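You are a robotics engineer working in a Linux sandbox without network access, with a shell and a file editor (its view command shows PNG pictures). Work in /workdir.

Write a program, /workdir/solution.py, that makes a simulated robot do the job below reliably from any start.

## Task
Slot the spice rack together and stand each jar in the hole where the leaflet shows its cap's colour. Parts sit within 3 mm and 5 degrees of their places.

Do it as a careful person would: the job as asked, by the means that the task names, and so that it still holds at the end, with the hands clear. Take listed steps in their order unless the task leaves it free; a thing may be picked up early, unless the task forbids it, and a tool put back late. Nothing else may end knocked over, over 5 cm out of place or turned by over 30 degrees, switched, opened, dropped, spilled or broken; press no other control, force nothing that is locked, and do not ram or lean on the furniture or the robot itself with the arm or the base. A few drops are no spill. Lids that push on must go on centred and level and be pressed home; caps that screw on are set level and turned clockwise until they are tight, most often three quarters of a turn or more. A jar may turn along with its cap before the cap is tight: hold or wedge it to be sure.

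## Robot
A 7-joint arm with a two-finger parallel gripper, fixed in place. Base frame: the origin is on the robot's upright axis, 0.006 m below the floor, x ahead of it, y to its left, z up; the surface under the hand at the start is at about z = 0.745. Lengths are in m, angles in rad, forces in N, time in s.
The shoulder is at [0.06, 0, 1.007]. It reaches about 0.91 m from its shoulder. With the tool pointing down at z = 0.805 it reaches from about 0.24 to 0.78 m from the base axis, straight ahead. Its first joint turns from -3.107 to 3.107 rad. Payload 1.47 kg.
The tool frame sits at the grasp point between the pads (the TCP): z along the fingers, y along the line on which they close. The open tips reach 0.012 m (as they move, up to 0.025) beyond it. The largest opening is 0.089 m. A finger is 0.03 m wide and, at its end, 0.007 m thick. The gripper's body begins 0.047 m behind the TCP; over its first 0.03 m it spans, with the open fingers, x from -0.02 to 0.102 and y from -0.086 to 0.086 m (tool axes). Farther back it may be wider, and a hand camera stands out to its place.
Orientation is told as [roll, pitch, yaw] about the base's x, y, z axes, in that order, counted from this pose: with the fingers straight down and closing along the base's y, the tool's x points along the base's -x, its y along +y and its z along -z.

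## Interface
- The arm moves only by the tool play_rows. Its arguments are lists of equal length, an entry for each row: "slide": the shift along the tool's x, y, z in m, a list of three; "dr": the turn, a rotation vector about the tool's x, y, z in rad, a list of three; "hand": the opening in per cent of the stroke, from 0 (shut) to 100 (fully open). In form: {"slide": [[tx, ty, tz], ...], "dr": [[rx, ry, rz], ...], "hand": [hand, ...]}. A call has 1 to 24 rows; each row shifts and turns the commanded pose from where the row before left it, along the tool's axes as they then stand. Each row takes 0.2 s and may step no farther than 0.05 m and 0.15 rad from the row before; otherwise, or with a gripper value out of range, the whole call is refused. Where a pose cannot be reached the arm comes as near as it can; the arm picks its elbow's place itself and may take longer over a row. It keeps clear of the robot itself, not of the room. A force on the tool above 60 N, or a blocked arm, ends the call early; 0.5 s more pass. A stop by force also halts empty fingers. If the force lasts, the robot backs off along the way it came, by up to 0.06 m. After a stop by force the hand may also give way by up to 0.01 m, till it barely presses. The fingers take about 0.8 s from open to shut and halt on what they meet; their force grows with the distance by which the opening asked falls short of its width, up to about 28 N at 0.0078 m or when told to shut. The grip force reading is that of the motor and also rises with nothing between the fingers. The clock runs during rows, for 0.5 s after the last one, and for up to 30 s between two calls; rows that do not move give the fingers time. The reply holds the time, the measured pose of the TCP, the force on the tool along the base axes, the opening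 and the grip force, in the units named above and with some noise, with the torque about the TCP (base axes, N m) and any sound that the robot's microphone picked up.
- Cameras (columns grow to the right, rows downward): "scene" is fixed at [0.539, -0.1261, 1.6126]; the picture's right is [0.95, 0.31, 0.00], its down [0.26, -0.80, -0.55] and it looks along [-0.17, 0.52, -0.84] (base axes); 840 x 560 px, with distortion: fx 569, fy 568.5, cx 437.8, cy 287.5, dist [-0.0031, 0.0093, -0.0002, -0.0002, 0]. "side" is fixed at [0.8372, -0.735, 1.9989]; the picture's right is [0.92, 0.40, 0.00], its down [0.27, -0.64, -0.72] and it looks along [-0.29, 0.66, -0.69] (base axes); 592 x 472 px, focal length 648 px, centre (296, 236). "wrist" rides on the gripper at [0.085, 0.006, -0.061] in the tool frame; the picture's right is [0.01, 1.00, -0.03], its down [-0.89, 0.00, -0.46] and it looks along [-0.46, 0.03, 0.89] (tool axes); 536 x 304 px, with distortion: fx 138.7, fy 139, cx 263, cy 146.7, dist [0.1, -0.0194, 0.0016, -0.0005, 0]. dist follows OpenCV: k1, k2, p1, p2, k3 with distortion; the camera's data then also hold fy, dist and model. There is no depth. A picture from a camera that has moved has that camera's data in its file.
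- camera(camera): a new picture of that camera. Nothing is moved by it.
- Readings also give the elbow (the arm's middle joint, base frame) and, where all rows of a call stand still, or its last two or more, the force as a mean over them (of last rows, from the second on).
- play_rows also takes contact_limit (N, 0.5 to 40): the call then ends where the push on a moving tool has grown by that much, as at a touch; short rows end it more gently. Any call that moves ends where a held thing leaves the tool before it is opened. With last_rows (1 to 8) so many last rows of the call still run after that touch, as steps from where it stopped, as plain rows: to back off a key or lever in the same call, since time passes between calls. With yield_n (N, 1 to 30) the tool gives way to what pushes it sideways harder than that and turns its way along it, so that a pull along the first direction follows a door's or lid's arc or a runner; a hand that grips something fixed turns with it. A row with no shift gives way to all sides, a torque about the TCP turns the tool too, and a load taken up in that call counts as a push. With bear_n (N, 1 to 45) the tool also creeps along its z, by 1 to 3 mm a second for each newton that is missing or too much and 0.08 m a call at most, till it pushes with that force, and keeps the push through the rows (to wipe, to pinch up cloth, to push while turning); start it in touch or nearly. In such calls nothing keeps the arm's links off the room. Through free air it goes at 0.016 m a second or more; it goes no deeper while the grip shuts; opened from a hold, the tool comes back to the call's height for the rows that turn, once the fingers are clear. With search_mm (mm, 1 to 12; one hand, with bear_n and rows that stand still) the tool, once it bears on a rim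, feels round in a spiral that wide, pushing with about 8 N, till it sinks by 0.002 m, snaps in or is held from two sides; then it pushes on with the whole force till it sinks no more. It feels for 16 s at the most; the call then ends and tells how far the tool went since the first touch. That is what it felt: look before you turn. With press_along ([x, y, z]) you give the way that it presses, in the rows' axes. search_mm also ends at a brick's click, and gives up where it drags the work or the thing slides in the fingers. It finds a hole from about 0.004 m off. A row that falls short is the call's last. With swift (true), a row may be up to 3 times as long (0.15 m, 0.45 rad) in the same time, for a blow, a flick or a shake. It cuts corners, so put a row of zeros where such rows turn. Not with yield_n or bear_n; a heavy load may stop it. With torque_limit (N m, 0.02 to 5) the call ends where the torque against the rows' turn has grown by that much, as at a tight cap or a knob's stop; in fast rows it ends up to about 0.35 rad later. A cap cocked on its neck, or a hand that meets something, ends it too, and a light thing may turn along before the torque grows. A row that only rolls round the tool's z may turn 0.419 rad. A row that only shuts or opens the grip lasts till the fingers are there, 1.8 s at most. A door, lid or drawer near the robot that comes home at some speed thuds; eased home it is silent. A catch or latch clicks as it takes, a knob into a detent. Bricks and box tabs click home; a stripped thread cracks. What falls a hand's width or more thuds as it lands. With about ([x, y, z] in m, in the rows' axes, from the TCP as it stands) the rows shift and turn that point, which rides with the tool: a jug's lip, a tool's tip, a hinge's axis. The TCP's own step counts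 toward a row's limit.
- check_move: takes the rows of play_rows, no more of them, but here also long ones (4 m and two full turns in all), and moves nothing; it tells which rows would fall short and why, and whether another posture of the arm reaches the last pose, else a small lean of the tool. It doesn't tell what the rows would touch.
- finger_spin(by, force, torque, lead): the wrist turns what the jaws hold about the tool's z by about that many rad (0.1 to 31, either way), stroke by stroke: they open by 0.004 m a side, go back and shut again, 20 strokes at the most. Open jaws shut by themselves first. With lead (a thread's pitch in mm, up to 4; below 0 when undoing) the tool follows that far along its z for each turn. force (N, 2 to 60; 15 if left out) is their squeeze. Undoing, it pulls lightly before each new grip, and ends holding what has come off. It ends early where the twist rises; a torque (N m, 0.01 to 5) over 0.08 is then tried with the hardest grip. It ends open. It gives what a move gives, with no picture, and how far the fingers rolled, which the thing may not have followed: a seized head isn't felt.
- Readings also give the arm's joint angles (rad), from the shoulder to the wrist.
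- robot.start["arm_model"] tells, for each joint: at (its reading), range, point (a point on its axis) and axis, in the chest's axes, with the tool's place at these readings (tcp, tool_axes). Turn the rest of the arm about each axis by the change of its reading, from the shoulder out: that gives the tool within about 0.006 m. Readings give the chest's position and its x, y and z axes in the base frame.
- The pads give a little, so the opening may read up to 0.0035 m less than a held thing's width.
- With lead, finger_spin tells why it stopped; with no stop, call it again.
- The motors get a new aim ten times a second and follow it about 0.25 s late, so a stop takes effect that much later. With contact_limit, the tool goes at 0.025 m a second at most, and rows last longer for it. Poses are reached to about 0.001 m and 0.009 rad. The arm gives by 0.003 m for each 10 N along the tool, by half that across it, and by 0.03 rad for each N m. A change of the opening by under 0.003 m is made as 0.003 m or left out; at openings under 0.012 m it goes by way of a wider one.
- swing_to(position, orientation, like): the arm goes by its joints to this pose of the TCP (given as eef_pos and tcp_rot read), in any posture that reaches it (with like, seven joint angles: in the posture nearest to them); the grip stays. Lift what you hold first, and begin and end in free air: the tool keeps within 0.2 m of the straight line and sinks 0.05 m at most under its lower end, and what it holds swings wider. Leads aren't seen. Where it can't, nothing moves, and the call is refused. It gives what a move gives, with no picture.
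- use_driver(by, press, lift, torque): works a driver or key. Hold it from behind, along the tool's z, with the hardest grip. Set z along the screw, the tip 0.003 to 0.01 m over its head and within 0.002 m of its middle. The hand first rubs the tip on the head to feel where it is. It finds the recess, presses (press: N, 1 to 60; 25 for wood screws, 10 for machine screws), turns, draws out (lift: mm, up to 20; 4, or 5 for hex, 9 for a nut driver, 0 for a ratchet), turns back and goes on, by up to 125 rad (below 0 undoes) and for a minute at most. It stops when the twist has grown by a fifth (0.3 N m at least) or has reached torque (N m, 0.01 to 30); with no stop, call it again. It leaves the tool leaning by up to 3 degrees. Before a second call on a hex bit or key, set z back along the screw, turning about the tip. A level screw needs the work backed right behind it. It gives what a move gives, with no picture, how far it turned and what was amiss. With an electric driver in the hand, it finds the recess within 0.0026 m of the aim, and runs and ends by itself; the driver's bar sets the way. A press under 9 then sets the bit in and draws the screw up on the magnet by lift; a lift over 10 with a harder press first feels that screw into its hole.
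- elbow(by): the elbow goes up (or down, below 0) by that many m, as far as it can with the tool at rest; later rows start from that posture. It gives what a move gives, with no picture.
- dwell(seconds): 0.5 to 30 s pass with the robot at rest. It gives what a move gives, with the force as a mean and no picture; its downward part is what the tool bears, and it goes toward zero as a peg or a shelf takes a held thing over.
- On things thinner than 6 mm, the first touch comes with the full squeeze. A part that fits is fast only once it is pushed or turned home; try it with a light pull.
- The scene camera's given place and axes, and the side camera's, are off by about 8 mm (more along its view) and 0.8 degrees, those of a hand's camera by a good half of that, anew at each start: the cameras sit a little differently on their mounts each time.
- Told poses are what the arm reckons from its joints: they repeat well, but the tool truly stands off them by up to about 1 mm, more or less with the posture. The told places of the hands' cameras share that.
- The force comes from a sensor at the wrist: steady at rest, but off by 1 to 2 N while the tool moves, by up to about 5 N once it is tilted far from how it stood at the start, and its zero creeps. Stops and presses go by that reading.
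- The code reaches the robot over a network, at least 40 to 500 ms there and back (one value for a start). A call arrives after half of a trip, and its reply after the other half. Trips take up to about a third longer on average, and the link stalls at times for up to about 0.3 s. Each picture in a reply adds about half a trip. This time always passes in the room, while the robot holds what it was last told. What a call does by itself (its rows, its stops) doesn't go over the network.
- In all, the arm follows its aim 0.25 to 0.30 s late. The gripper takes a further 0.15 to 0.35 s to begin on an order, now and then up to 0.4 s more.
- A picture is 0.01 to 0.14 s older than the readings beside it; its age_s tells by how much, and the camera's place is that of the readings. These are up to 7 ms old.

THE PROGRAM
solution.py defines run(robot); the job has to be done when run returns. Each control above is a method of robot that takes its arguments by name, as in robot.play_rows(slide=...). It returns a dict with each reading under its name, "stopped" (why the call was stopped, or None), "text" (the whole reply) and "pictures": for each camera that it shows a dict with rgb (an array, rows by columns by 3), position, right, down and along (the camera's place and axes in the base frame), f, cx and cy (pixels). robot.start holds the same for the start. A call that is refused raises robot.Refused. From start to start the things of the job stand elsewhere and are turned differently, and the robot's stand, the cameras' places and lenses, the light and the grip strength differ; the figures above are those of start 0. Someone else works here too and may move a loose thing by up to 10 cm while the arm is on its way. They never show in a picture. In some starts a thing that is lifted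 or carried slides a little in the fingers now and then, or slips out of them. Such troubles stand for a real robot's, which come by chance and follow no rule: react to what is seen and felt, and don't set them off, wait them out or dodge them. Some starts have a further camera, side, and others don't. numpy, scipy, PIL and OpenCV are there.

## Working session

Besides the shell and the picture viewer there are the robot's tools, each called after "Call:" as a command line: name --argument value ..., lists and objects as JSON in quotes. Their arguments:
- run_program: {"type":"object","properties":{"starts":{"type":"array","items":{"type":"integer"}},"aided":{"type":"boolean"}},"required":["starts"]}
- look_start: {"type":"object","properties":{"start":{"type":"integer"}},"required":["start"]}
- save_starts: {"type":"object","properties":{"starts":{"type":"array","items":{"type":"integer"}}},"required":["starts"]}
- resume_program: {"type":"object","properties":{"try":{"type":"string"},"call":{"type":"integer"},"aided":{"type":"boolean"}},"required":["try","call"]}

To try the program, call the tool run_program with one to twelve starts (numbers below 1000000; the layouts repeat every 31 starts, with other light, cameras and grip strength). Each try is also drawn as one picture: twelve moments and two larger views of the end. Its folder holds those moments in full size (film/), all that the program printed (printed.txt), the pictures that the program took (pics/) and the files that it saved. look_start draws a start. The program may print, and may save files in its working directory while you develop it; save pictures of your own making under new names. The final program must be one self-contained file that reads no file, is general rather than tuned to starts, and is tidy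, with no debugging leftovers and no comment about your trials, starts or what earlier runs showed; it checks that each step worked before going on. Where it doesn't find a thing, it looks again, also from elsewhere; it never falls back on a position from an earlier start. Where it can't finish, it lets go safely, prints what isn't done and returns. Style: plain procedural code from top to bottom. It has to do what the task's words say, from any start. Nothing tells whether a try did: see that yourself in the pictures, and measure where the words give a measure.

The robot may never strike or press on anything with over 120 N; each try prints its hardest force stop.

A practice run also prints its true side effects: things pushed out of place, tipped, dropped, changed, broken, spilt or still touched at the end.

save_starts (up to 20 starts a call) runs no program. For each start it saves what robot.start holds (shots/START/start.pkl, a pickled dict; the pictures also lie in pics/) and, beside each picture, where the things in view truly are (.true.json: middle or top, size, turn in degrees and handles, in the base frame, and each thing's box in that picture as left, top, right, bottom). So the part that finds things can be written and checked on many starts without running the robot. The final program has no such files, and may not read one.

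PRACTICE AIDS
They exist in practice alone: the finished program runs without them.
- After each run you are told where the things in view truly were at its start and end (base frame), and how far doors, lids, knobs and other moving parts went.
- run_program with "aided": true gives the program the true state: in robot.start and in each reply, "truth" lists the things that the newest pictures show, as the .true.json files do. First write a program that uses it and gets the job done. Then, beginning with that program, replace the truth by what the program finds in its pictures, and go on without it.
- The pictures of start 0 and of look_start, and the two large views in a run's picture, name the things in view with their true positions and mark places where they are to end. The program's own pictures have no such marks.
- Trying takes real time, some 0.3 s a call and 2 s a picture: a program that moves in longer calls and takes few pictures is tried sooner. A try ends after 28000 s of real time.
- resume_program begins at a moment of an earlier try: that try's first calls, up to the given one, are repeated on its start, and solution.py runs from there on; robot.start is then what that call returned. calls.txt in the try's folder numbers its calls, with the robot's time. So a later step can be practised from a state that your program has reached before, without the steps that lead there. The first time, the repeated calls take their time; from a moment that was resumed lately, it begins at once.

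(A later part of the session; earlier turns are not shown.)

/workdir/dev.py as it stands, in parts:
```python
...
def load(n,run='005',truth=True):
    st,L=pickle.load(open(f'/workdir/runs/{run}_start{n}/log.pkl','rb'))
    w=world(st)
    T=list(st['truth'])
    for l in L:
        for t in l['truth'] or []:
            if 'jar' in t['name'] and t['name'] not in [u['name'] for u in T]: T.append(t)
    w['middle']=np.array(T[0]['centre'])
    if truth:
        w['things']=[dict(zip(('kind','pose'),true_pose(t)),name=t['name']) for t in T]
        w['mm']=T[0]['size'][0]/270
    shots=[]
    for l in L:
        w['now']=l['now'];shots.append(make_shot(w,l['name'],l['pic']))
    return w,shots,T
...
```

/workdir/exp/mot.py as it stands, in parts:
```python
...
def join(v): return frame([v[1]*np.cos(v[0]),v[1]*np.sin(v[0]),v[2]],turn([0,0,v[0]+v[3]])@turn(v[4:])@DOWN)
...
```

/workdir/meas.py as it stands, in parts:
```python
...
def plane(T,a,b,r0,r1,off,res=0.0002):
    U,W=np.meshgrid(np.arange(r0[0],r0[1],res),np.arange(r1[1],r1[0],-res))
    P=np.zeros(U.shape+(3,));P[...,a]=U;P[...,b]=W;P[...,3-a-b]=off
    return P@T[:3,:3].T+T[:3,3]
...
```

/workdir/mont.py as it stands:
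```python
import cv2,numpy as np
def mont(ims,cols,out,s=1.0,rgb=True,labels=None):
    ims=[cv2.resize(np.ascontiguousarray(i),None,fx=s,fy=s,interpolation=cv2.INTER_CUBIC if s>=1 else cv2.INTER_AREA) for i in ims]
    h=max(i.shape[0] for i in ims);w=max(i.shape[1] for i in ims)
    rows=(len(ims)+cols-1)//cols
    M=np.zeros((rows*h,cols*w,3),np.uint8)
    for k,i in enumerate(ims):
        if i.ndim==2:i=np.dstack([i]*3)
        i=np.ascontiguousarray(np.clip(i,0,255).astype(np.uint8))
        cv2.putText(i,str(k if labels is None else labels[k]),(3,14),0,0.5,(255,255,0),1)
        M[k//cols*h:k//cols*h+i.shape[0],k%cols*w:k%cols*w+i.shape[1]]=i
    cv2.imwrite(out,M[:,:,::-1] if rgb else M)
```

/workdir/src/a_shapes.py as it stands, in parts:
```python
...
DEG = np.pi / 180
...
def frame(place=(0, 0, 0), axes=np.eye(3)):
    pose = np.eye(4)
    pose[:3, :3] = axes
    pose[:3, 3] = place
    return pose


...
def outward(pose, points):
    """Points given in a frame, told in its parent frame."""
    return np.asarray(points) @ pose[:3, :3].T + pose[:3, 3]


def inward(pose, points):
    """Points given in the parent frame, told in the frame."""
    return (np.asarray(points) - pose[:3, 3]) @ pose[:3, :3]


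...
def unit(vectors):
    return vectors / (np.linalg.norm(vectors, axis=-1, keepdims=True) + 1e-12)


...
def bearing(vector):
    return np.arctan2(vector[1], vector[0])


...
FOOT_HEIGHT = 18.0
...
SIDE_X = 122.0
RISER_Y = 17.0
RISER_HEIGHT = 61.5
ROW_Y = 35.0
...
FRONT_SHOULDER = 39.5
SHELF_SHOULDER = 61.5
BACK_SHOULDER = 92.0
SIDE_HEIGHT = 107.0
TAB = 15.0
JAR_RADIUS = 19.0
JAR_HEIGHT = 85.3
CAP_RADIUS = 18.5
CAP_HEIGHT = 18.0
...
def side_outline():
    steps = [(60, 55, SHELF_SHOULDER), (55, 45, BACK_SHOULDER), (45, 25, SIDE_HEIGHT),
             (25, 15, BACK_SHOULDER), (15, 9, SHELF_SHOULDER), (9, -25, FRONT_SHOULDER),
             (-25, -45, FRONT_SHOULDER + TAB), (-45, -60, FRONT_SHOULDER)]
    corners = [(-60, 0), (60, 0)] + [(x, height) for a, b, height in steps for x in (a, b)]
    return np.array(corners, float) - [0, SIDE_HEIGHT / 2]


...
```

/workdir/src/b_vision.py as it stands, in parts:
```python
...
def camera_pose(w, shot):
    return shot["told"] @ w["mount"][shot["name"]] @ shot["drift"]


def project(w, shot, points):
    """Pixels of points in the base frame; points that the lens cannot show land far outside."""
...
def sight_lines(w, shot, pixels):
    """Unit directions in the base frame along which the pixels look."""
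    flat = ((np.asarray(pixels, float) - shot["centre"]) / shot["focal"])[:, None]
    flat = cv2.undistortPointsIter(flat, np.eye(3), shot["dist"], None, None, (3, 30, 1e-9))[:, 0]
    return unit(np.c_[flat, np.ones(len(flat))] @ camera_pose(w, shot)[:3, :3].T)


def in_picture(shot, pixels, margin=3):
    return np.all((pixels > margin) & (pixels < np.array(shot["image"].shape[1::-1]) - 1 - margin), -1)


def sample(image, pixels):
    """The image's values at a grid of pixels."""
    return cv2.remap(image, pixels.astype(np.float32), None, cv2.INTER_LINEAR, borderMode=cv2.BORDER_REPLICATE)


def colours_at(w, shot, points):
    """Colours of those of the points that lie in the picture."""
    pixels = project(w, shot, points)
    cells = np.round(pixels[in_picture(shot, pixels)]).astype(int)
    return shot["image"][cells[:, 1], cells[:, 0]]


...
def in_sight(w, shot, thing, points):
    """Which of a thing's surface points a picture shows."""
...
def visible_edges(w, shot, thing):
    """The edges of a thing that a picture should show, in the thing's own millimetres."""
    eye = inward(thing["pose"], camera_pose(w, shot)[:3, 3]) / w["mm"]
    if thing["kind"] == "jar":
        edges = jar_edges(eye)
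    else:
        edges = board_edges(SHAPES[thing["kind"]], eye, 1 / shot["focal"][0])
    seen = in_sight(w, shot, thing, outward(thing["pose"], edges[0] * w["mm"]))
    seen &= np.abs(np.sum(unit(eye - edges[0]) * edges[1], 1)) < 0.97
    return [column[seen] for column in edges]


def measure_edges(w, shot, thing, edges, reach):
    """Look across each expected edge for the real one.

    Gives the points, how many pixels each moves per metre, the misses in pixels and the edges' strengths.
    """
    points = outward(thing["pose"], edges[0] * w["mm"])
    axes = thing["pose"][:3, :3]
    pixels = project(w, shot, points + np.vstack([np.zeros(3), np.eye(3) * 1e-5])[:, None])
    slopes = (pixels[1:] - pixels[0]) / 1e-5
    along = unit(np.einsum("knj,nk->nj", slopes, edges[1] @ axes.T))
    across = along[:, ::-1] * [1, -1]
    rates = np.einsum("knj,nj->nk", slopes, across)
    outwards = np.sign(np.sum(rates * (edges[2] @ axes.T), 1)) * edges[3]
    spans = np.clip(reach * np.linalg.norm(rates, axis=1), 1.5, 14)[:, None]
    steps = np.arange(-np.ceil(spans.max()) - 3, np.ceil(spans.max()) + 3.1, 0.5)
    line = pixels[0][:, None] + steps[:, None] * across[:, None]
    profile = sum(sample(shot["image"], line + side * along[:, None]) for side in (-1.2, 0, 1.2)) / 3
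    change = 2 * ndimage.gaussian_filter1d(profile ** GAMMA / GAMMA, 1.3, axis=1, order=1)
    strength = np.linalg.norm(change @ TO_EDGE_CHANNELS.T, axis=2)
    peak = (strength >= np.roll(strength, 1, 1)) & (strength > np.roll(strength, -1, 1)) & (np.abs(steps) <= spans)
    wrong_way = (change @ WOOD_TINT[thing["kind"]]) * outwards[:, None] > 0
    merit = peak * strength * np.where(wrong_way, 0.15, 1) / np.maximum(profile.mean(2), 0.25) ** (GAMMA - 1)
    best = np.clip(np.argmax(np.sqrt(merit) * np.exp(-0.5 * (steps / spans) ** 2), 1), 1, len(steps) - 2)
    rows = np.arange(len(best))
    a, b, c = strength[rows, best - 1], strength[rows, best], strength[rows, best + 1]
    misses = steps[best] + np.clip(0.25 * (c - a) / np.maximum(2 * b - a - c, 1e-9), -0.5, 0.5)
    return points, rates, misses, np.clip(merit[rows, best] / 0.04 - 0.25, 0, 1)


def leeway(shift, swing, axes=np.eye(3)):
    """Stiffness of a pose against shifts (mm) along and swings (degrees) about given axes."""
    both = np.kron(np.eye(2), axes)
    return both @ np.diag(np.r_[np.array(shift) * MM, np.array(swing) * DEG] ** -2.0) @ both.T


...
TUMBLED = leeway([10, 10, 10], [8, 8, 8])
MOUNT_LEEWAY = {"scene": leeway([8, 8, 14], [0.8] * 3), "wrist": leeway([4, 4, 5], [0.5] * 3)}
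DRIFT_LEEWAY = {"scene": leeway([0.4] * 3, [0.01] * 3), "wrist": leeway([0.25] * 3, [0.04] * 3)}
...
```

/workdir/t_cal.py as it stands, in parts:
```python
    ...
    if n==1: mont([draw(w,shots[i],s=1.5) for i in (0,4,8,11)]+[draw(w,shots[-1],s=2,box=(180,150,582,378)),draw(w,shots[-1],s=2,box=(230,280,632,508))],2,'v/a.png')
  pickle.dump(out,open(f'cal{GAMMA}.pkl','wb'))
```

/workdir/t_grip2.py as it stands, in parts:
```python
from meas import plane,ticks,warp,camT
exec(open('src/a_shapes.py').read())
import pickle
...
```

View /workdir/v/a.png

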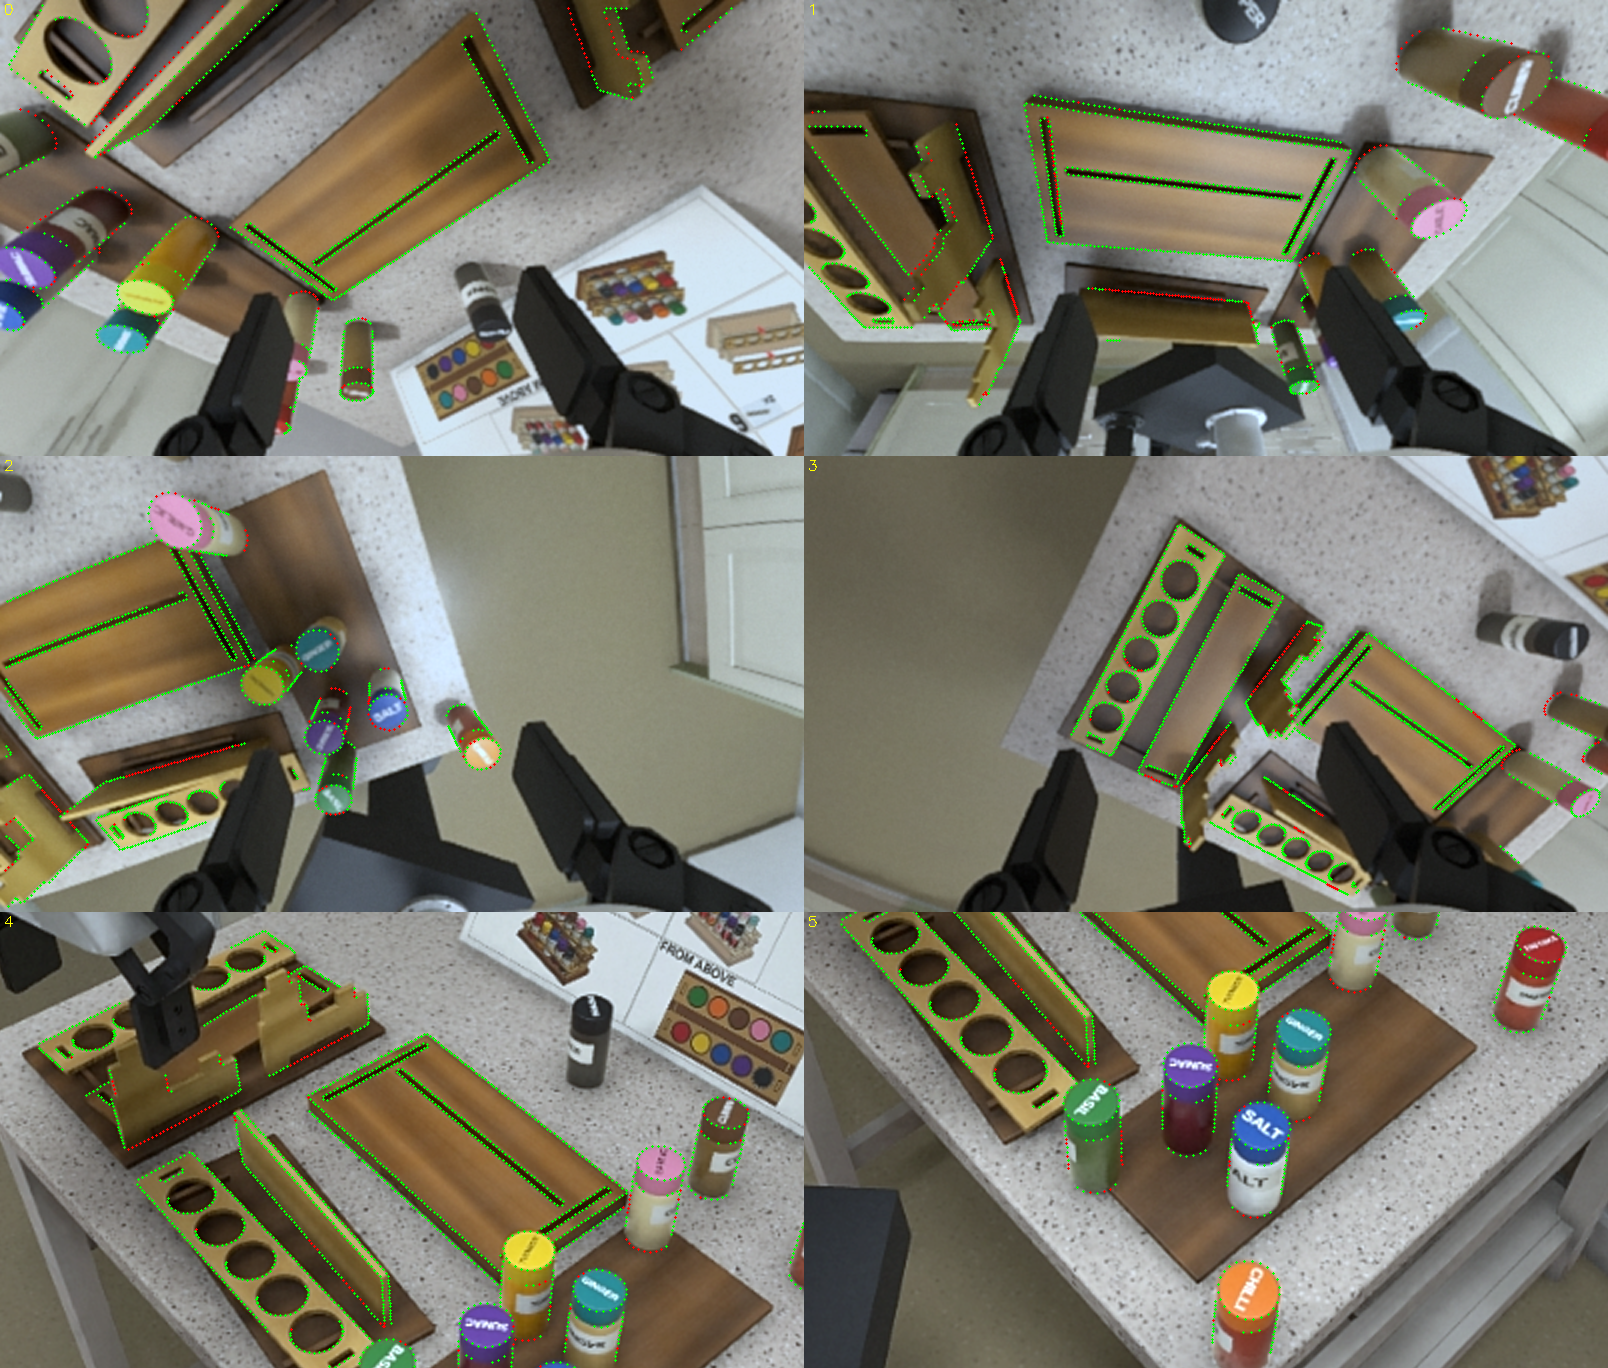

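```bash
cd /workdir; cat > t_dim.py <<'E'
exec(open('dev.py').read())
from collections import defaultdict
res={}
for GAMMA in [1.0,2.2]:
  cal=pickle.load(open(f'cal{GAMMA}.pkl','rb'));D=defaultdict(list)
  for n in cal:
    w,shots,T=load(n);w.update(cal[n])
    for sh in shots:
        for t,u in zip(w['things'],T):
            if t['kind']=='jar' and t['pose'][2,2]<0.5:continue
            e=visible_edges(w,sh,t)
            if len(e[0])<3:continue
            P,r,m,q=measure_edges(w,sh,t,e,0.0015)
            S=SHAPES[t['kind']];rl=r@t['pose'][:3,:3]*w['mm']
            k=np.linalg.norm(e[0][:,None,:2]-S['rim'],axis=2).argmin(1);N=S['normals'][k]
            g=(rl[:,:2]*N).sum(1)
            for p,nn,gi,gz,mi,qi,tt in zip(e[0],N,g,rl[:,2],m,q,e[1]):
                if qi<0.7 or abs(mi)>1.3:continue
                if t['kind']=='jar': key=('jar','flank' if abs(tt[2])>.5 else 'ring',round(p[2]) if abs(tt[2])<.5 else int(p[2]>25))
                elif abs(nn).max()<0.9999:key=(t['kind'],'hole',0)
                else:
                    a=abs(nn).argmax();v=p[a]
                    if t['kind']=='side': v+=a*SIDE_HEIGHT/2
                    elif not(t['kind']=='riser' and a==1): v=abs(v)
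                    key=(t['kind'],'xy'[a],round(float(v),1))
                D[key].append((gi,gz,mi))
  for k,v in D.items():
    v=np.array(v)
    x=np.linalg.lstsq(v[:,:2] if k[:2]==('jar','ring') else v[:,:1],v[:,2],rcond=None)[0]
    res.setdefault(k,[]).append(np.round(x,2).tolist())
for kind in SHAPES: print(kind,'; '.join(f'{k[1]}{k[2]}:{res[k]}'.replace('[','').replace(']','') for k in sorted(res) if k[0]==kind))
# colours
C=defaultdict(list)
for n in cal:
    w,shots,T=load(n);w.update(cal[n])
    for t in w['things']:
        S=SHAPES[t['kind']];per={'wrist':[],'scene':[]}
        if t['kind']=='jar' and t['pose'][2,2]<0.5:continue
        for sh in shots:
            z=np.sign(inward(t['pose'],camera_pose(w,sh)[:3,3])[2])*S['half'][2]
            P=outward(t['pose'],np.c_[S['inner'],np.full(len(S['inner']),z)]*w['mm']);P=P[in_sight(w,sh,t,P)]
            if len(P)>10: per[sh['name']].append(np.median(colours_at(w,sh,P),0))
        for c in per:
            if per[c]:C[t['name'],c].append(np.median(per[c],0))
for k in sorted(C):
    c=np.array(C[k]);h=np.degrees(np.arctan2(np.sqrt(3)*(c[:,1]-c[:,2]),2*c[:,0]-c[:,1]-c[:,2]));s=1-c.min(1)/c.max(1)
    print(k,np.round(c.mean(0),2),'hue %.0f..%.0f sat %.2f..%.2f val %.2f..%.2f'%(h.min(),h.max(),s.min(),s.max(),c.max(1).min(),c.max(1).max()))
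E
python3 t_dim.py
```

```text
foot x110.5:0.04, -0.23; x118.5:0.34, -0.31; x125.5:-0.01, -0.36; x135.0:0.02, 0.09; y13.5:-0.37, -0.82; y20.5:0.65, 0.12; y60.5:0.09, -0.25; y70.0:-0.0, 0.18
side x-60.0:0.1, 0.05; x-45.0:0.76, 0.7; x-25.0:-0.97, -1.09; x9.0:0.07, -0.15; x15.0:-0.68, -0.71; x25.0:-0.48, -0.15; x45.0:0.55, 0.65; x55.0:0.72, 0.66; x60.0:-0.22, -0.3; y0.0:-0.07, -0.22; y39.5:0.38, 0.04; y54.5:0.04, 0.18; y61.5:0.07, -0.01; y92.0:-0.3, -0.3; y107.0:-0.38, -0.4
riser x110.0:-0.14, 0.04; y-30.8:-0.32, -0.75; y30.8:-0.16, -0.37
shelf x118.5:0.25, -0.33; x125.5:-0.3, -0.71; x135.0:0.05, 0.0; y20.5:0.07, -0.22; y27.0:-0.09, -0.2
holder hole0:-0.03, -0.42; x118.5:0.31, -0.17; x125.5:-0.02, -0.42; x135.0:0.08, -0.07; y10.5:-0.03, -0.28; y27.0:-0.14, -0.12
jar flank0:-0.37, -0.19; flank1:-0.39, 0.03; ring-43:-0.92, 0.78, -0.74, 0.64; ring25:-0.02, -0.27, -0.06, -0.62; ring43:-0.24, -0.0, -0.42, 0.08
('basil jar', 'scene') [0.41 0.72 0.48] hue 108..141 sat 0.19..0.53 val 0.40..0.86
('basil jar', 'wrist') [0.54 0.85 0.67] hue 125..156 sat 0.26..0.48 val 0.62..1.15
('chilli jar', 'scene') [1.13 0.73 0.43] hue -40..29 sat 0.06..0.79 val 0.78..1.44
('chilli jar', 'wrist') [1.26 0.89 0.6 ] hue 18..32 sat 0.40..0.65 val 1.11..1.47
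('cumin jar', 'scene') [0.6  0.48 0.41] hue -138..26 sat 0.13..0.49 val 0.46..1.15
('cumin jar', 'wrist') [0.63 0.51 0.44] hue 8..28 sat 0.12..0.47 val 0.52..0.80
('garlic jar', 'scene') [1.1  0.78 0.99] hue -81..-22 sat 0.23..0.39 val 0.61..1.27
('garlic jar', 'wrist') [1.23 0.91 1.17] hue -60..-36 sat 0.23..0.29 val 0.98..1.45
('ginger jar', 'scene') [0.32 0.74 0.86] hue -174..-160 sat 0.35..0.76 val 0.49..1.04
('ginger jar', 'wrist') [0.45 0.89 1.04] hue -172..-159 sat 0.48..0.60 val 0.79..1.28
('jar holder', 'scene') [0.88 0.75 0.55] hue 23..47 sat 0.30..0.47 val 0.34..1.18
('jar holder', 'wrist') [1.   0.89 0.67] hue 31..49 sat 0.22..0.44 val 0.79..1.19
('paprika jar', 'scene') [0.86 0.31 0.31] hue -8..3 sat 0.40..0.79 val 0.70..0.98
('paprika jar', 'wrist') [0.98 0.45 0.47] hue -9..2 sat 0.41..0.66 val 0.80..1.18
('pepper jar', 'scene') [0.29 0.3  0.33] hue -141..-127 sat 0.08..0.19 val 0.25..0.55
('pepper jar', 'wrist') [0.37 0.4  0.45] hue -148..-135 sat 0.11..0.27 val 0.31..0.67
('riser board', 'scene') [0.62 0.49 0.34] hue 29..40 sat 0.34..0.55 val 0.41..0.75
('riser board', 'wrist') [0.5  0.39 0.24] hue 28..41 sat 0.41..0.61 val 0.46..0.54
('salt jar', 'scene') [0.3  0.48 0.95] hue -138..-128 sat 0.59..0.77 val 0.71..1.18
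('salt jar', 'wrist') [0.48 0.68 1.2 ] hue -141..-132 sat 0.56..0.64 val 0.95..1.58
('spice rack foot', 'scene') [0.7  0.51 0.37] hue 17..31 sat 0.39..0.58 val 0.61..0.81
('spice rack foot', 'wrist') [0.74 0.56 0.44] hue 16..33 sat 0.32..0.47 val 0.63..0.86
('step shelf', 'scene') [0.63 0.46 0.33] hue 19..32 sat 0.35..0.57 val 0.58..0.70
('step shelf', 'wrist') [0.72 0.56 0.42] hue 16..34 sat 0.29..0.52 val 0.67..0.81
('stepped side', 'scene') [0.52 0.41 0.26] hue 21..43 sat 0.44..0.60 val 0.27..0.75
('stepped side', 'wrist') [0.58 0.48 0.31] hue 30..45 sat 0.36..0.58 val 0.45..0.85
('sumac jar', 'scene') [0.57 0.42 0.86] hue -106..-93 sat 0.32..0.62 val 0.63..1.01
('sumac jar', 'wrist') [0.64 0.5  0.99] hue -108..-98 sat 0.43..0.57 val 0.84..1.28
('turmeric jar', 'scene') [1.14 1.05 0.33] hue 52..57 sat 0.56..0.77 val 0.71..1.39
('turmeric jar', 'wrist') [1.2  1.16 0.51] hue 52..69 sat 0.49..0.71 val 0.89..1.39
```

```bash
cd /workdir; python3 - <<'E'
import re
s=open('src/a_shapes.py').read()
for k,v in dict(SIDE_X=121.85,RISER_Y=16.5,RISER_HEIGHT=61.4,ROW_Y=35.7,FRONT_SHOULDER=39.8,BACK_SHOULDER=91.8,SIDE_HEIGHT=106.8,JAR_RADIUS=18.7,JAR_HEIGHT=85.2,CAP_RADIUS=18.2,CAP_HEIGHT=18.3).items():
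    s=re.sub(rf'^{k} = .*$',f'{k} = {v}',s,flags=re.M)
a=s.index('    steps = [(60, 55');b=s.index('    return np.array(corners')
s=s[:a]+'''    marks = [60, ROW_Y + 20, ROW_Y + 10, ROW_Y - 10, ROW_Y - 20, 9, 10 - ROW_Y, -10 - ROW_Y, -60]
    heights = [SHELF_SHOULDER, BACK_SHOULDER, SIDE_HEIGHT, BACK_SHOULDER, SHELF_SHOULDER,
               FRONT_SHOULDER, FRONT_SHOULDER + TAB, FRONT_SHOULDER]
    corners = [(-60, 0), (60, 0)] + [(x, height) for i, height in enumerate(heights) for x in marks[i:i + 2]]
'''+s[b:]
open('src/a_shapes.py','w').write(s)
s=open('src/b_vision.py').read()
s=s.replace('profile ** GAMMA / GAMMA','profile').replace(' / np.maximum(profile.mean(2), 0.25) ** (GAMMA - 1)','').replace('leeway([4, 4, 5], [0.5] * 3)','leeway([4, 4, 8], [0.5] * 3)')
s=s.replace('''    seen = in_sight(w, shot, thing, outward(thing["pose"], edges[0] * w["mm"]))
    seen &= np.abs(np.sum(unit(eye - edges[0]) * edges[1], 1)) < 0.97
''','''    points = outward(thing["pose"], edges[0] * w["mm"])
    seen = in_sight(w, shot, thing, points) & (np.abs(np.sum(unit(eye - edges[0]) * edges[1], 1)) < 0.97)
    if thing["kind"] in ("side", "riser") and abs(thing["pose"][2, 2]) < 0.5:
        seen &= points[:, 2] > w["table"] + (FOOT_HEIGHT + 3) * w["mm"]  # rails and shade hide the lower edge
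''')
open('src/b_vision.py','w').write(s)
s=open('dev.py').read()
s=s.replace("    if truth:","    w['table']=T[0]['foot_top_z'][0]\n    if truth:")
open('dev.py','w').write(s)
E
cat > t_leaf.py <<'E'
exec(open('dev.py').read())
from meas import plane,ticks
cal=pickle.load(open('cal1.0.pkl','rb'))
def quads(w,sh):
    im=cv2.GaussianBlur(sh['image'],(0,0),0.7)
    m=cv2.morphologyEx((im.min(2)<0.72*im.max(2)).astype(np.uint8),cv2.MORPH_OPEN,np.ones((3,3),np.uint8))
    C=camera_pose(w,sh)
    for c in cv2.findContours(m,cv2.RETR_LIST,cv2.CHAIN_APPROX_NONE)[0]:
        if cv2.contourArea(c)<600 or not in_picture(sh,c[:,0],1).all():continue
        d=sight_lines(w,sh,c[:,0])@C[:3,:3];f=(d[:,:2]/d[:,2:]*200).astype(np.float32)
        q=cv2.approxPolyN(f[:,None],4).reshape(-1,2)
        if cv2.contourArea(f)<0.9*cv2.contourArea(q):continue
        k=np.zeros(m.shape,np.uint8);cv2.fillPoly(k,[c],1);px=im[k>0]
        if ((px[:,2]>px[:,0]*1.3).mean()>0.04): yield unit(np.c_[q/200,np.ones(4)])@C[:3,:3].T,C[:3,3]
ims=[]
for n in cal:
    w,shots,T=load(n);w.update(cal[n]);ex=w['things'][0]['pose'][:3,0]
    A=np.zeros((4,3,3));B=np.zeros((4,3));ids=[]
    for i,sh in enumerate(shots):
        for d,e in quads(w,sh):
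            P=e+d*((0.8-e[2])/d[:,2:]);P=(P-P.mean(0))@w['things'][0]['pose'][:3,:3]
            if np.cross(P[1]-P[0],P[2]-P[1])[2]<0:P=P[::-1];d=d[::-1]
            j=np.argmax(unit(np.roll(P,-1,0)-P)[:,0]);d=np.roll(d,-j,0)
            M=np.eye(3)-d[:,:,None]*d[:,None];A+=M;B+=M@e;ids.append(i)
    if len(ids)<2:print(n,ids);continue
    P=np.linalg.solve(A,B[...,None])[...,0];x=(P[1]+P[2]-P[0]-P[3])/2;y=(P[2]+P[3]-P[0]-P[1])/2;c=P.mean(0)
    print(n,ids,'s %.3f'%(w['mm']*1000),np.round(np.array([np.linalg.norm(x),np.linalg.norm(y),c[2]-w['table']])/w['mm'],1),'lean %.1f yaw %.1f'%(np.arcsin(unit(y)[2])/DEG,bearing(x)/DEG),inward(w['things'][0]['pose'],c))
    if n in(1,15):
        F=frame(c,np.c_[unit(x),unit(y),np.cross(unit(x),unit(y))]*w['mm']*1000);r0=(-.35,.15);r1=(-.07,.29)
        ims.append(np.clip(sample(shots[-1]['image'],project(w,shots[-1],plane(F,0,1,r0,r1,0,1/1500)))*170,0,255).astype(np.uint8))
mont(ims,2,'v/a.png')
E
python3 t_leaf.py
```

```text
1 [1, 2] s 0.951 [137.2  70.2  46.8] lean 60.3 yaw -41.6 [0.07  0.25  0.036]
2 [9]
3 []
6 [1, 2, 7] s 0.933 [140.   71.3  47.5] lean 59.9 yaw -39.9 [0.096 0.261 0.036]
7 []
9 []
10 []
11 [1, 2] s 0.997 [129.3  66.   45.9] lean 60.8 yaw -38.7 [0.075 0.257 0.036]
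13 [6]
15 []
```

View /workdir/v/a.png

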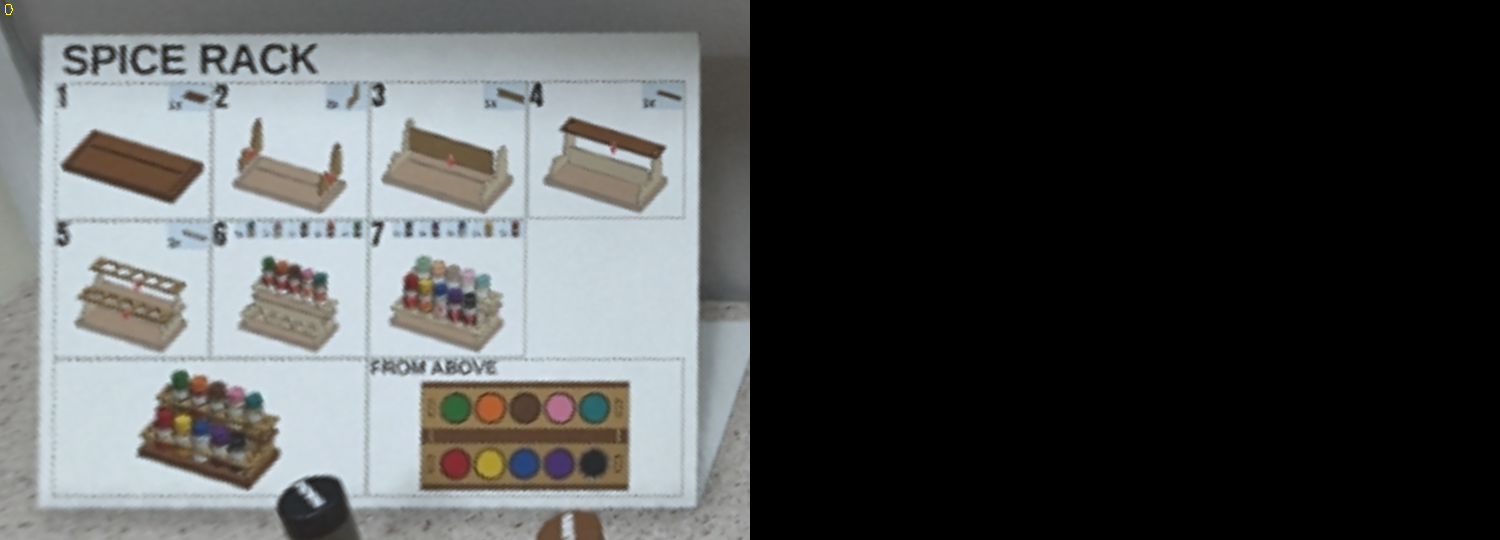

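```bash
cd /workdir && ls -la && cat src/a_shapes.py
```

```text
total 14456
drwxr-xr-x  9 agent agent     4096 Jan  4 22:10 .
drwxr-xr-x 22 root  root      4096 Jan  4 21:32 ..
-rw-r--r--  1 agent agent     4411 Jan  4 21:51 ba.py
-rw-r--r--  1 agent agent 14629141 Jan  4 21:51 cal0.pkl
-rw-r--r--  1 agent agent    37625 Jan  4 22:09 cal1.0.pkl
-rw-r--r--  1 agent agent    37625 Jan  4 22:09 cal2.2.pkl
-rw-r--r--  1 agent agent      205 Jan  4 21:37 crop.py
-rw-r--r--  1 agent agent     2015 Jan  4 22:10 dev.py
drwxr-xr-x  2 agent agent     4096 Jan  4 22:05 exp
-rw-r--r--  1 agent agent     1541 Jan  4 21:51 meas.py
-rw-r--r--  1 agent agent      695 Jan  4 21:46 mont.py
drwxr-xr-x  2 agent agent     4096 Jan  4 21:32 pics
drwxr-xr-x 16 agent agent     4096 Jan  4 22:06 runs
drwxr-xr-x 17 agent agent     4096 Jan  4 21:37 shots
-rw-r--r--  1 agent agent     2582 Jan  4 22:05 solution.py
drwxr-xr-x  2 agent agent     4096 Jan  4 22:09 src
drwxr-xr-x  3 agent agent     4096 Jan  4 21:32 start0
-rw-r--r--  1 agent agent     1168 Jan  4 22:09 t_cal.py
-rw-r--r--  1 agent agent     2491 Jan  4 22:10 t_dim.py
-rw-r--r--  1 agent agent     1062 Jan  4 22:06 t_grip.py
-rw-r--r--  1 agent agent      981 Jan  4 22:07 t_grip2.py
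-rw-r--r--  1 agent agent     1979 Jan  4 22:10 t_leaf.py
drwxr-xr-x  2 agent agent     4096 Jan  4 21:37 v
import cv2
import numpy as np
from scipy import ndimage
from scipy.optimize import linear_sum_assignment
from scipy.spatial.transform import Rotation

MM = 0.001
DEG = np.pi / 180
UP = np.array([0.0, 0.0, 1.0])


# ---------------------------------------------------------------- frames

def turn(vector):
    """Rotation matrix of a rotation vector."""
    return cv2.Rodrigues(np.asarray(vector, float))[0]


def rotvec(matrix):
    return Rotation.from_matrix(matrix[:3, :3]).as_rotvec()


def frame(place=(0, 0, 0), axes=np.eye(3)):
    pose = np.eye(4)
    pose[:3, :3] = axes
    pose[:3, 3] = place
    return pose


def inverse(pose):
    return frame(-pose[:3, :3].T @ pose[:3, 3], pose[:3, :3].T)


def outward(pose, points):
    """Points given in a frame, told in its parent frame."""
    return np.asarray(points) @ pose[:3, :3].T + pose[:3, 3]


def inward(pose, points):
    """Points given in the parent frame, told in the frame."""
    return (np.asarray(points) - pose[:3, 3]) @ pose[:3, :3]


def shifted(pose, by):
    return frame(pose[:3, 3] + by, pose[:3, :3])


def turned(pose, vector, about):
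    """The pose after a turn about a point; both are given in its parent frame."""
    rotation = turn(vector)
    return frame(about + rotation @ (pose[:3, 3] - about), rotation @ pose[:3, :3])


def unit(vectors):
    return vectors / (np.linalg.norm(vectors, axis=-1, keepdims=True) + 1e-12)


def wrap(angle):
    return (angle + np.pi) % (2 * np.pi) - np.pi


def bearing(vector):
    return np.arctan2(vector[1], vector[0])


def apart(pose, other):
    return np.linalg.norm(pose[:3, 3] - other[:3, 3])


# ---------------------------------------------------------------- shapes
# Every thing is a flat outline (its x and y) with a thickness (its z). Measures are
# nominal millimetres; the true size of the kit is measured as one common scale.

FLAT = np.eye(3)
ON_EDGE = turn([np.pi / 2, 0, 0])
FACE_DOWN = turn([np.pi, 0, 0])

BOARD = 6.0
FOOT_HEIGHT = 18.0
SLOT_DEPTH = 12.0
SIDE_X = 121.85
RISER_Y = 16.5
RISER_HEIGHT = 61.4
ROW_Y = 35.7
HOLE_PITCH = 45.0
FRONT_SHOULDER = 39.8
SHELF_SHOULDER = 61.5
BACK_SHOULDER = 91.8
SIDE_HEIGHT = 106.8
TAB = 15.0
JAR_RADIUS = 18.7
JAR_HEIGHT = 85.2
CAP_RADIUS = 18.2
CAP_HEIGHT = 18.3
TRAY = 8.0
BATTEN = 8.0


def oblong(x, y, length, width):
    return np.array([[-1, -1], [1, -1], [1, 1], [-1, 1]]) * [length / 2, width / 2] + [x, y]


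def circle(x, y, radius):
    angles = np.arange(32) * np.pi / 16
    return np.c_[x + radius * np.cos(angles), y + radius * np.sin(angles)]


def side_outline():
    marks = [60, ROW_Y + 20, ROW_Y + 10, ROW_Y - 10, ROW_Y - 20, 9, 10 - ROW_Y, -10 - ROW_Y, -60]
    heights = [SHELF_SHOULDER, BACK_SHOULDER, SIDE_HEIGHT, BACK_SHOULDER, SHELF_SHOULDER,
               FRONT_SHOULDER, FRONT_SHOULDER + TAB, FRONT_SHOULDER]
    corners = [(-60, 0), (60, 0)] + [(x, height) for i, height in enumerate(heights) for x in marks[i:i + 2]]
    return np.array(corners, float) - [0, SIDE_HEIGHT / 2]


def make_shape(outline, holes, thickness):
    """Points along the rims with their outward normals, and a map of the distance to the outline."""
    rim, normals = [], []
    for loop in [outline] + [hole[::-1] for hole in holes]:
        for a, b in zip(loop, np.roll(loop, -1, 0)):
            count = max(1, int(np.linalg.norm(b - a) / 4))
            rim += [a + (b - a) * (i + 0.5) / count for i in range(count)]
            normals += [unit(np.array([b[1] - a[1], a[0] - b[0]]))] * count
    half = np.r_[np.abs(outline).max(0), thickness / 2]
    corner = half[:2] + 30
    solid = np.zeros((int(corner[1] * 8), int(corner[0] * 8)), np.uint8)
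    for loop, value in [(outline, 1)] + [(hole, 0) for hole in holes]:
        cv2.fillPoly(solid, [np.round((loop + corner) * 4).astype(np.int32)], value)
    field = (ndimage.distance_transform_edt(1 - solid) - ndimage.distance_transform_edt(solid)) / 4
    inner = np.argwhere(field[::24, ::24] < -2)[:, ::-1] * 6.0 - corner
    return dict(rim=np.array(rim), normals=np.array(normals), half=half, corner=corner,
                field=field.astype(np.float32), inner=inner)


SHAPES = {
    "foot": make_shape(oblong(0, 0, 270, 140), [oblong(-SIDE_X, 0, 7, 121), oblong(SIDE_X, 0, 7, 121),
                                                oblong(0, RISER_Y, 221, 7)], FOOT_HEIGHT),
    "side": make_shape(side_outline(), [], BOARD),
    "riser": make_shape(oblong(0, 0, 220, RISER_HEIGHT), [], BOARD),
    "shelf": make_shape(oblong(0, 0, 270, 54), [oblong(-SIDE_X, 0, 7, 41), oblong(SIDE_X, 0, 7, 41)], BOARD),
    "holder": make_shape(oblong(0, 0, 270, 54), [oblong(-SIDE_X, 0, 7, 21), oblong(SIDE_X, 0, 7, 21)]
                         + [circle(i * HOLE_PITCH, 0, 20) for i in range(-2, 3)], BOARD),
    "jar": make_shape(circle(0, 0, JAR_RADIUS), [], JAR_HEIGHT),
}


def shape_distance(shape, points):
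    """Signed distance of points from a shape, both in the shape's own millimetres."""
    cells = (points[..., :2] + shape["corner"]) * 4
    near = np.clip(cells, 0, np.array(shape["field"].shape[::-1]) - 1)
    index = (near + 0.5).astype(int)
    across = shape["field"][index[..., 1], index[..., 0]] + np.linalg.norm(cells - near, axis=-1) / 4
    along = np.abs(points[..., 2]) - shape["half"][2]
    return np.hypot(np.maximum(across, 0), np.maximum(along, 0)) + np.minimum(np.maximum(across, along), 0)


def distance_to(w, thing, points):
    """Signed distance in metres of points in the base frame from a thing."""
    return shape_distance(SHAPES[thing["kind"]], inward(thing["pose"], points) / w["mm"]) * w["mm"]


def surface_points(w, kind):
    """Points all over a thing's skin, in metres in its own frame."""
    shape = SHAPES[kind]
    half = shape["half"][2]
    layers = [(shape["rim"], z) for z in np.linspace(-half, half, 2 + int(half / 6))]
    layers += [(shape["inner"][::3], z) for z in (-half, half)]
    return np.vstack([np.c_[points, np.full(len(points), z)] for points, z in layers]) * w["mm"]


# ---------------------------------------------------------------- the robot's body

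WIDEST = 0.089
CAMERA_IN_TOOL = np.array([0.089, 0.0, -0.063])


def tool_pose(reading):
    axes = Rotation.from_euler("xyz", reading["tcp_rot"]).as_matrix() @ np.diag([-1.0, 1.0, -1.0])
    return frame(reading["eef_pos"], axes)


def tip_reach(opening):
    """How far the fingertips stand beyond the TCP at an opening."""
    return np.sqrt(0.055 ** 2 - (opening / 2 - 0.009) ** 2) - 0.030


def hand_boxes(opening):
    """The gripper with its linkage and camera as boxes: (pose in the tool frame, half sizes)."""
    pivot = np.array([35.0, -91.0])
    joint = np.array([opening / MM / 2 + 26, tip_reach(opening) / MM - 61])
    along = unit(joint - pivot)
    elbow = pivot + 48 * along + 18 * np.array([along[1], -along[0]])
    links = [(joint + [-22.5, 61], joint + [-22.5, 21], 15.5, 3.5),
             (joint + [-16, 53], joint + [-16, 19], 8, 3),
             (joint + [-17, 17], joint + [14, -14], 8, 6),
             (joint + [-15, 15] + 5 * along, [20, -76], 14, 6),
             (elbow, pivot, 6.5, 6.5)]
    boxes = [([0, 0, -65], [0, 0, 0], [22, 48, 18]),
             ([0, 0, -120], [0, 0, 0], [35, 49, 37]),
             ([-46, 0, -100], [0, 0, 0], [12, 17, 21]),
             ([96, 0, -73], [0, -0.53, 0], [15, 17, 16]),
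             ([60, 0, -105], [0, 1.0, 0], [6, 9, 34])]
    for a, b, width, thickness in links:
        for way in (-1, 1):
            start, end = np.r_[0, way * a[0], a[1]], np.r_[0, way * b[0], b[1]]
            lean = np.arctan2(start[1] - end[1], end[2] - start[2])
            boxes.append(((start + end) / 2, [lean, 0, 0], [width, thickness, np.linalg.norm(end - start) / 2]))
    return [(frame(np.array(middle) * MM, turn(lean)), np.array(half) * MM) for middle, lean, half in boxes]


def hand_points(opening, spacing=0.007):
    """Points all over the gripper's skin, in the tool frame."""
    clouds = []
    for pose, half in hand_boxes(opening):
        step = spacing * (2 if pose[2, 3] < -0.09 else 1)
        lines = [np.linspace(-1, 1, 2 + int(2 * h / step)) for h in half]
        grid = np.stack(np.meshgrid(*lines), -1).reshape(-1, 3)
        clouds.append(outward(pose, grid[np.abs(grid).max(1) == 1] * half))
    return np.vstack(clouds)


def arm_chain(w, joints):
    """Points on the joints' axes, these axes and the tool's pose, for given joint angles."""
    model = w["robot"].start["arm_model"]
    carried = frame(w["robot"].start["chest position"])
    points, axes = [], []
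    for angle, rest, point, axis in zip(joints, model["at"], np.array(model["point"]), unit(np.array(model["axis"]))):
        points.append(outward(carried, point))
        axes.append(carried[:3, :3] @ axis)
        carried = carried @ turned(np.eye(4), axis * (angle - rest), point)
    return np.array(points), np.array(axes), carried @ frame(model["tcp"], np.array(model["tool_axes"]).T)


def arm_balls(w, joints):
    """Centres and radii of balls that cover the arm from its shoulder to its flange."""
    points, axes, tool = arm_chain(w, joints)
    forearm = points[5] - 0.30 * axes[4]
    flange = outward(tool, [0, 0, -0.17])
    chain = [points[0] - 0.25 * UP, points[1], points[2], points[3], forearm, points[5],
             outward(tool, [0, 0, -0.25]), flange]
    centres = np.vstack([np.linspace(a, b, 2 + int(np.linalg.norm(b - a) / 0.04)) for a, b in zip(chain, chain[1:])])
    return centres, np.minimum(0.045 + 0.12 * np.linalg.norm(centres - flange, axis=1), 0.08)
```

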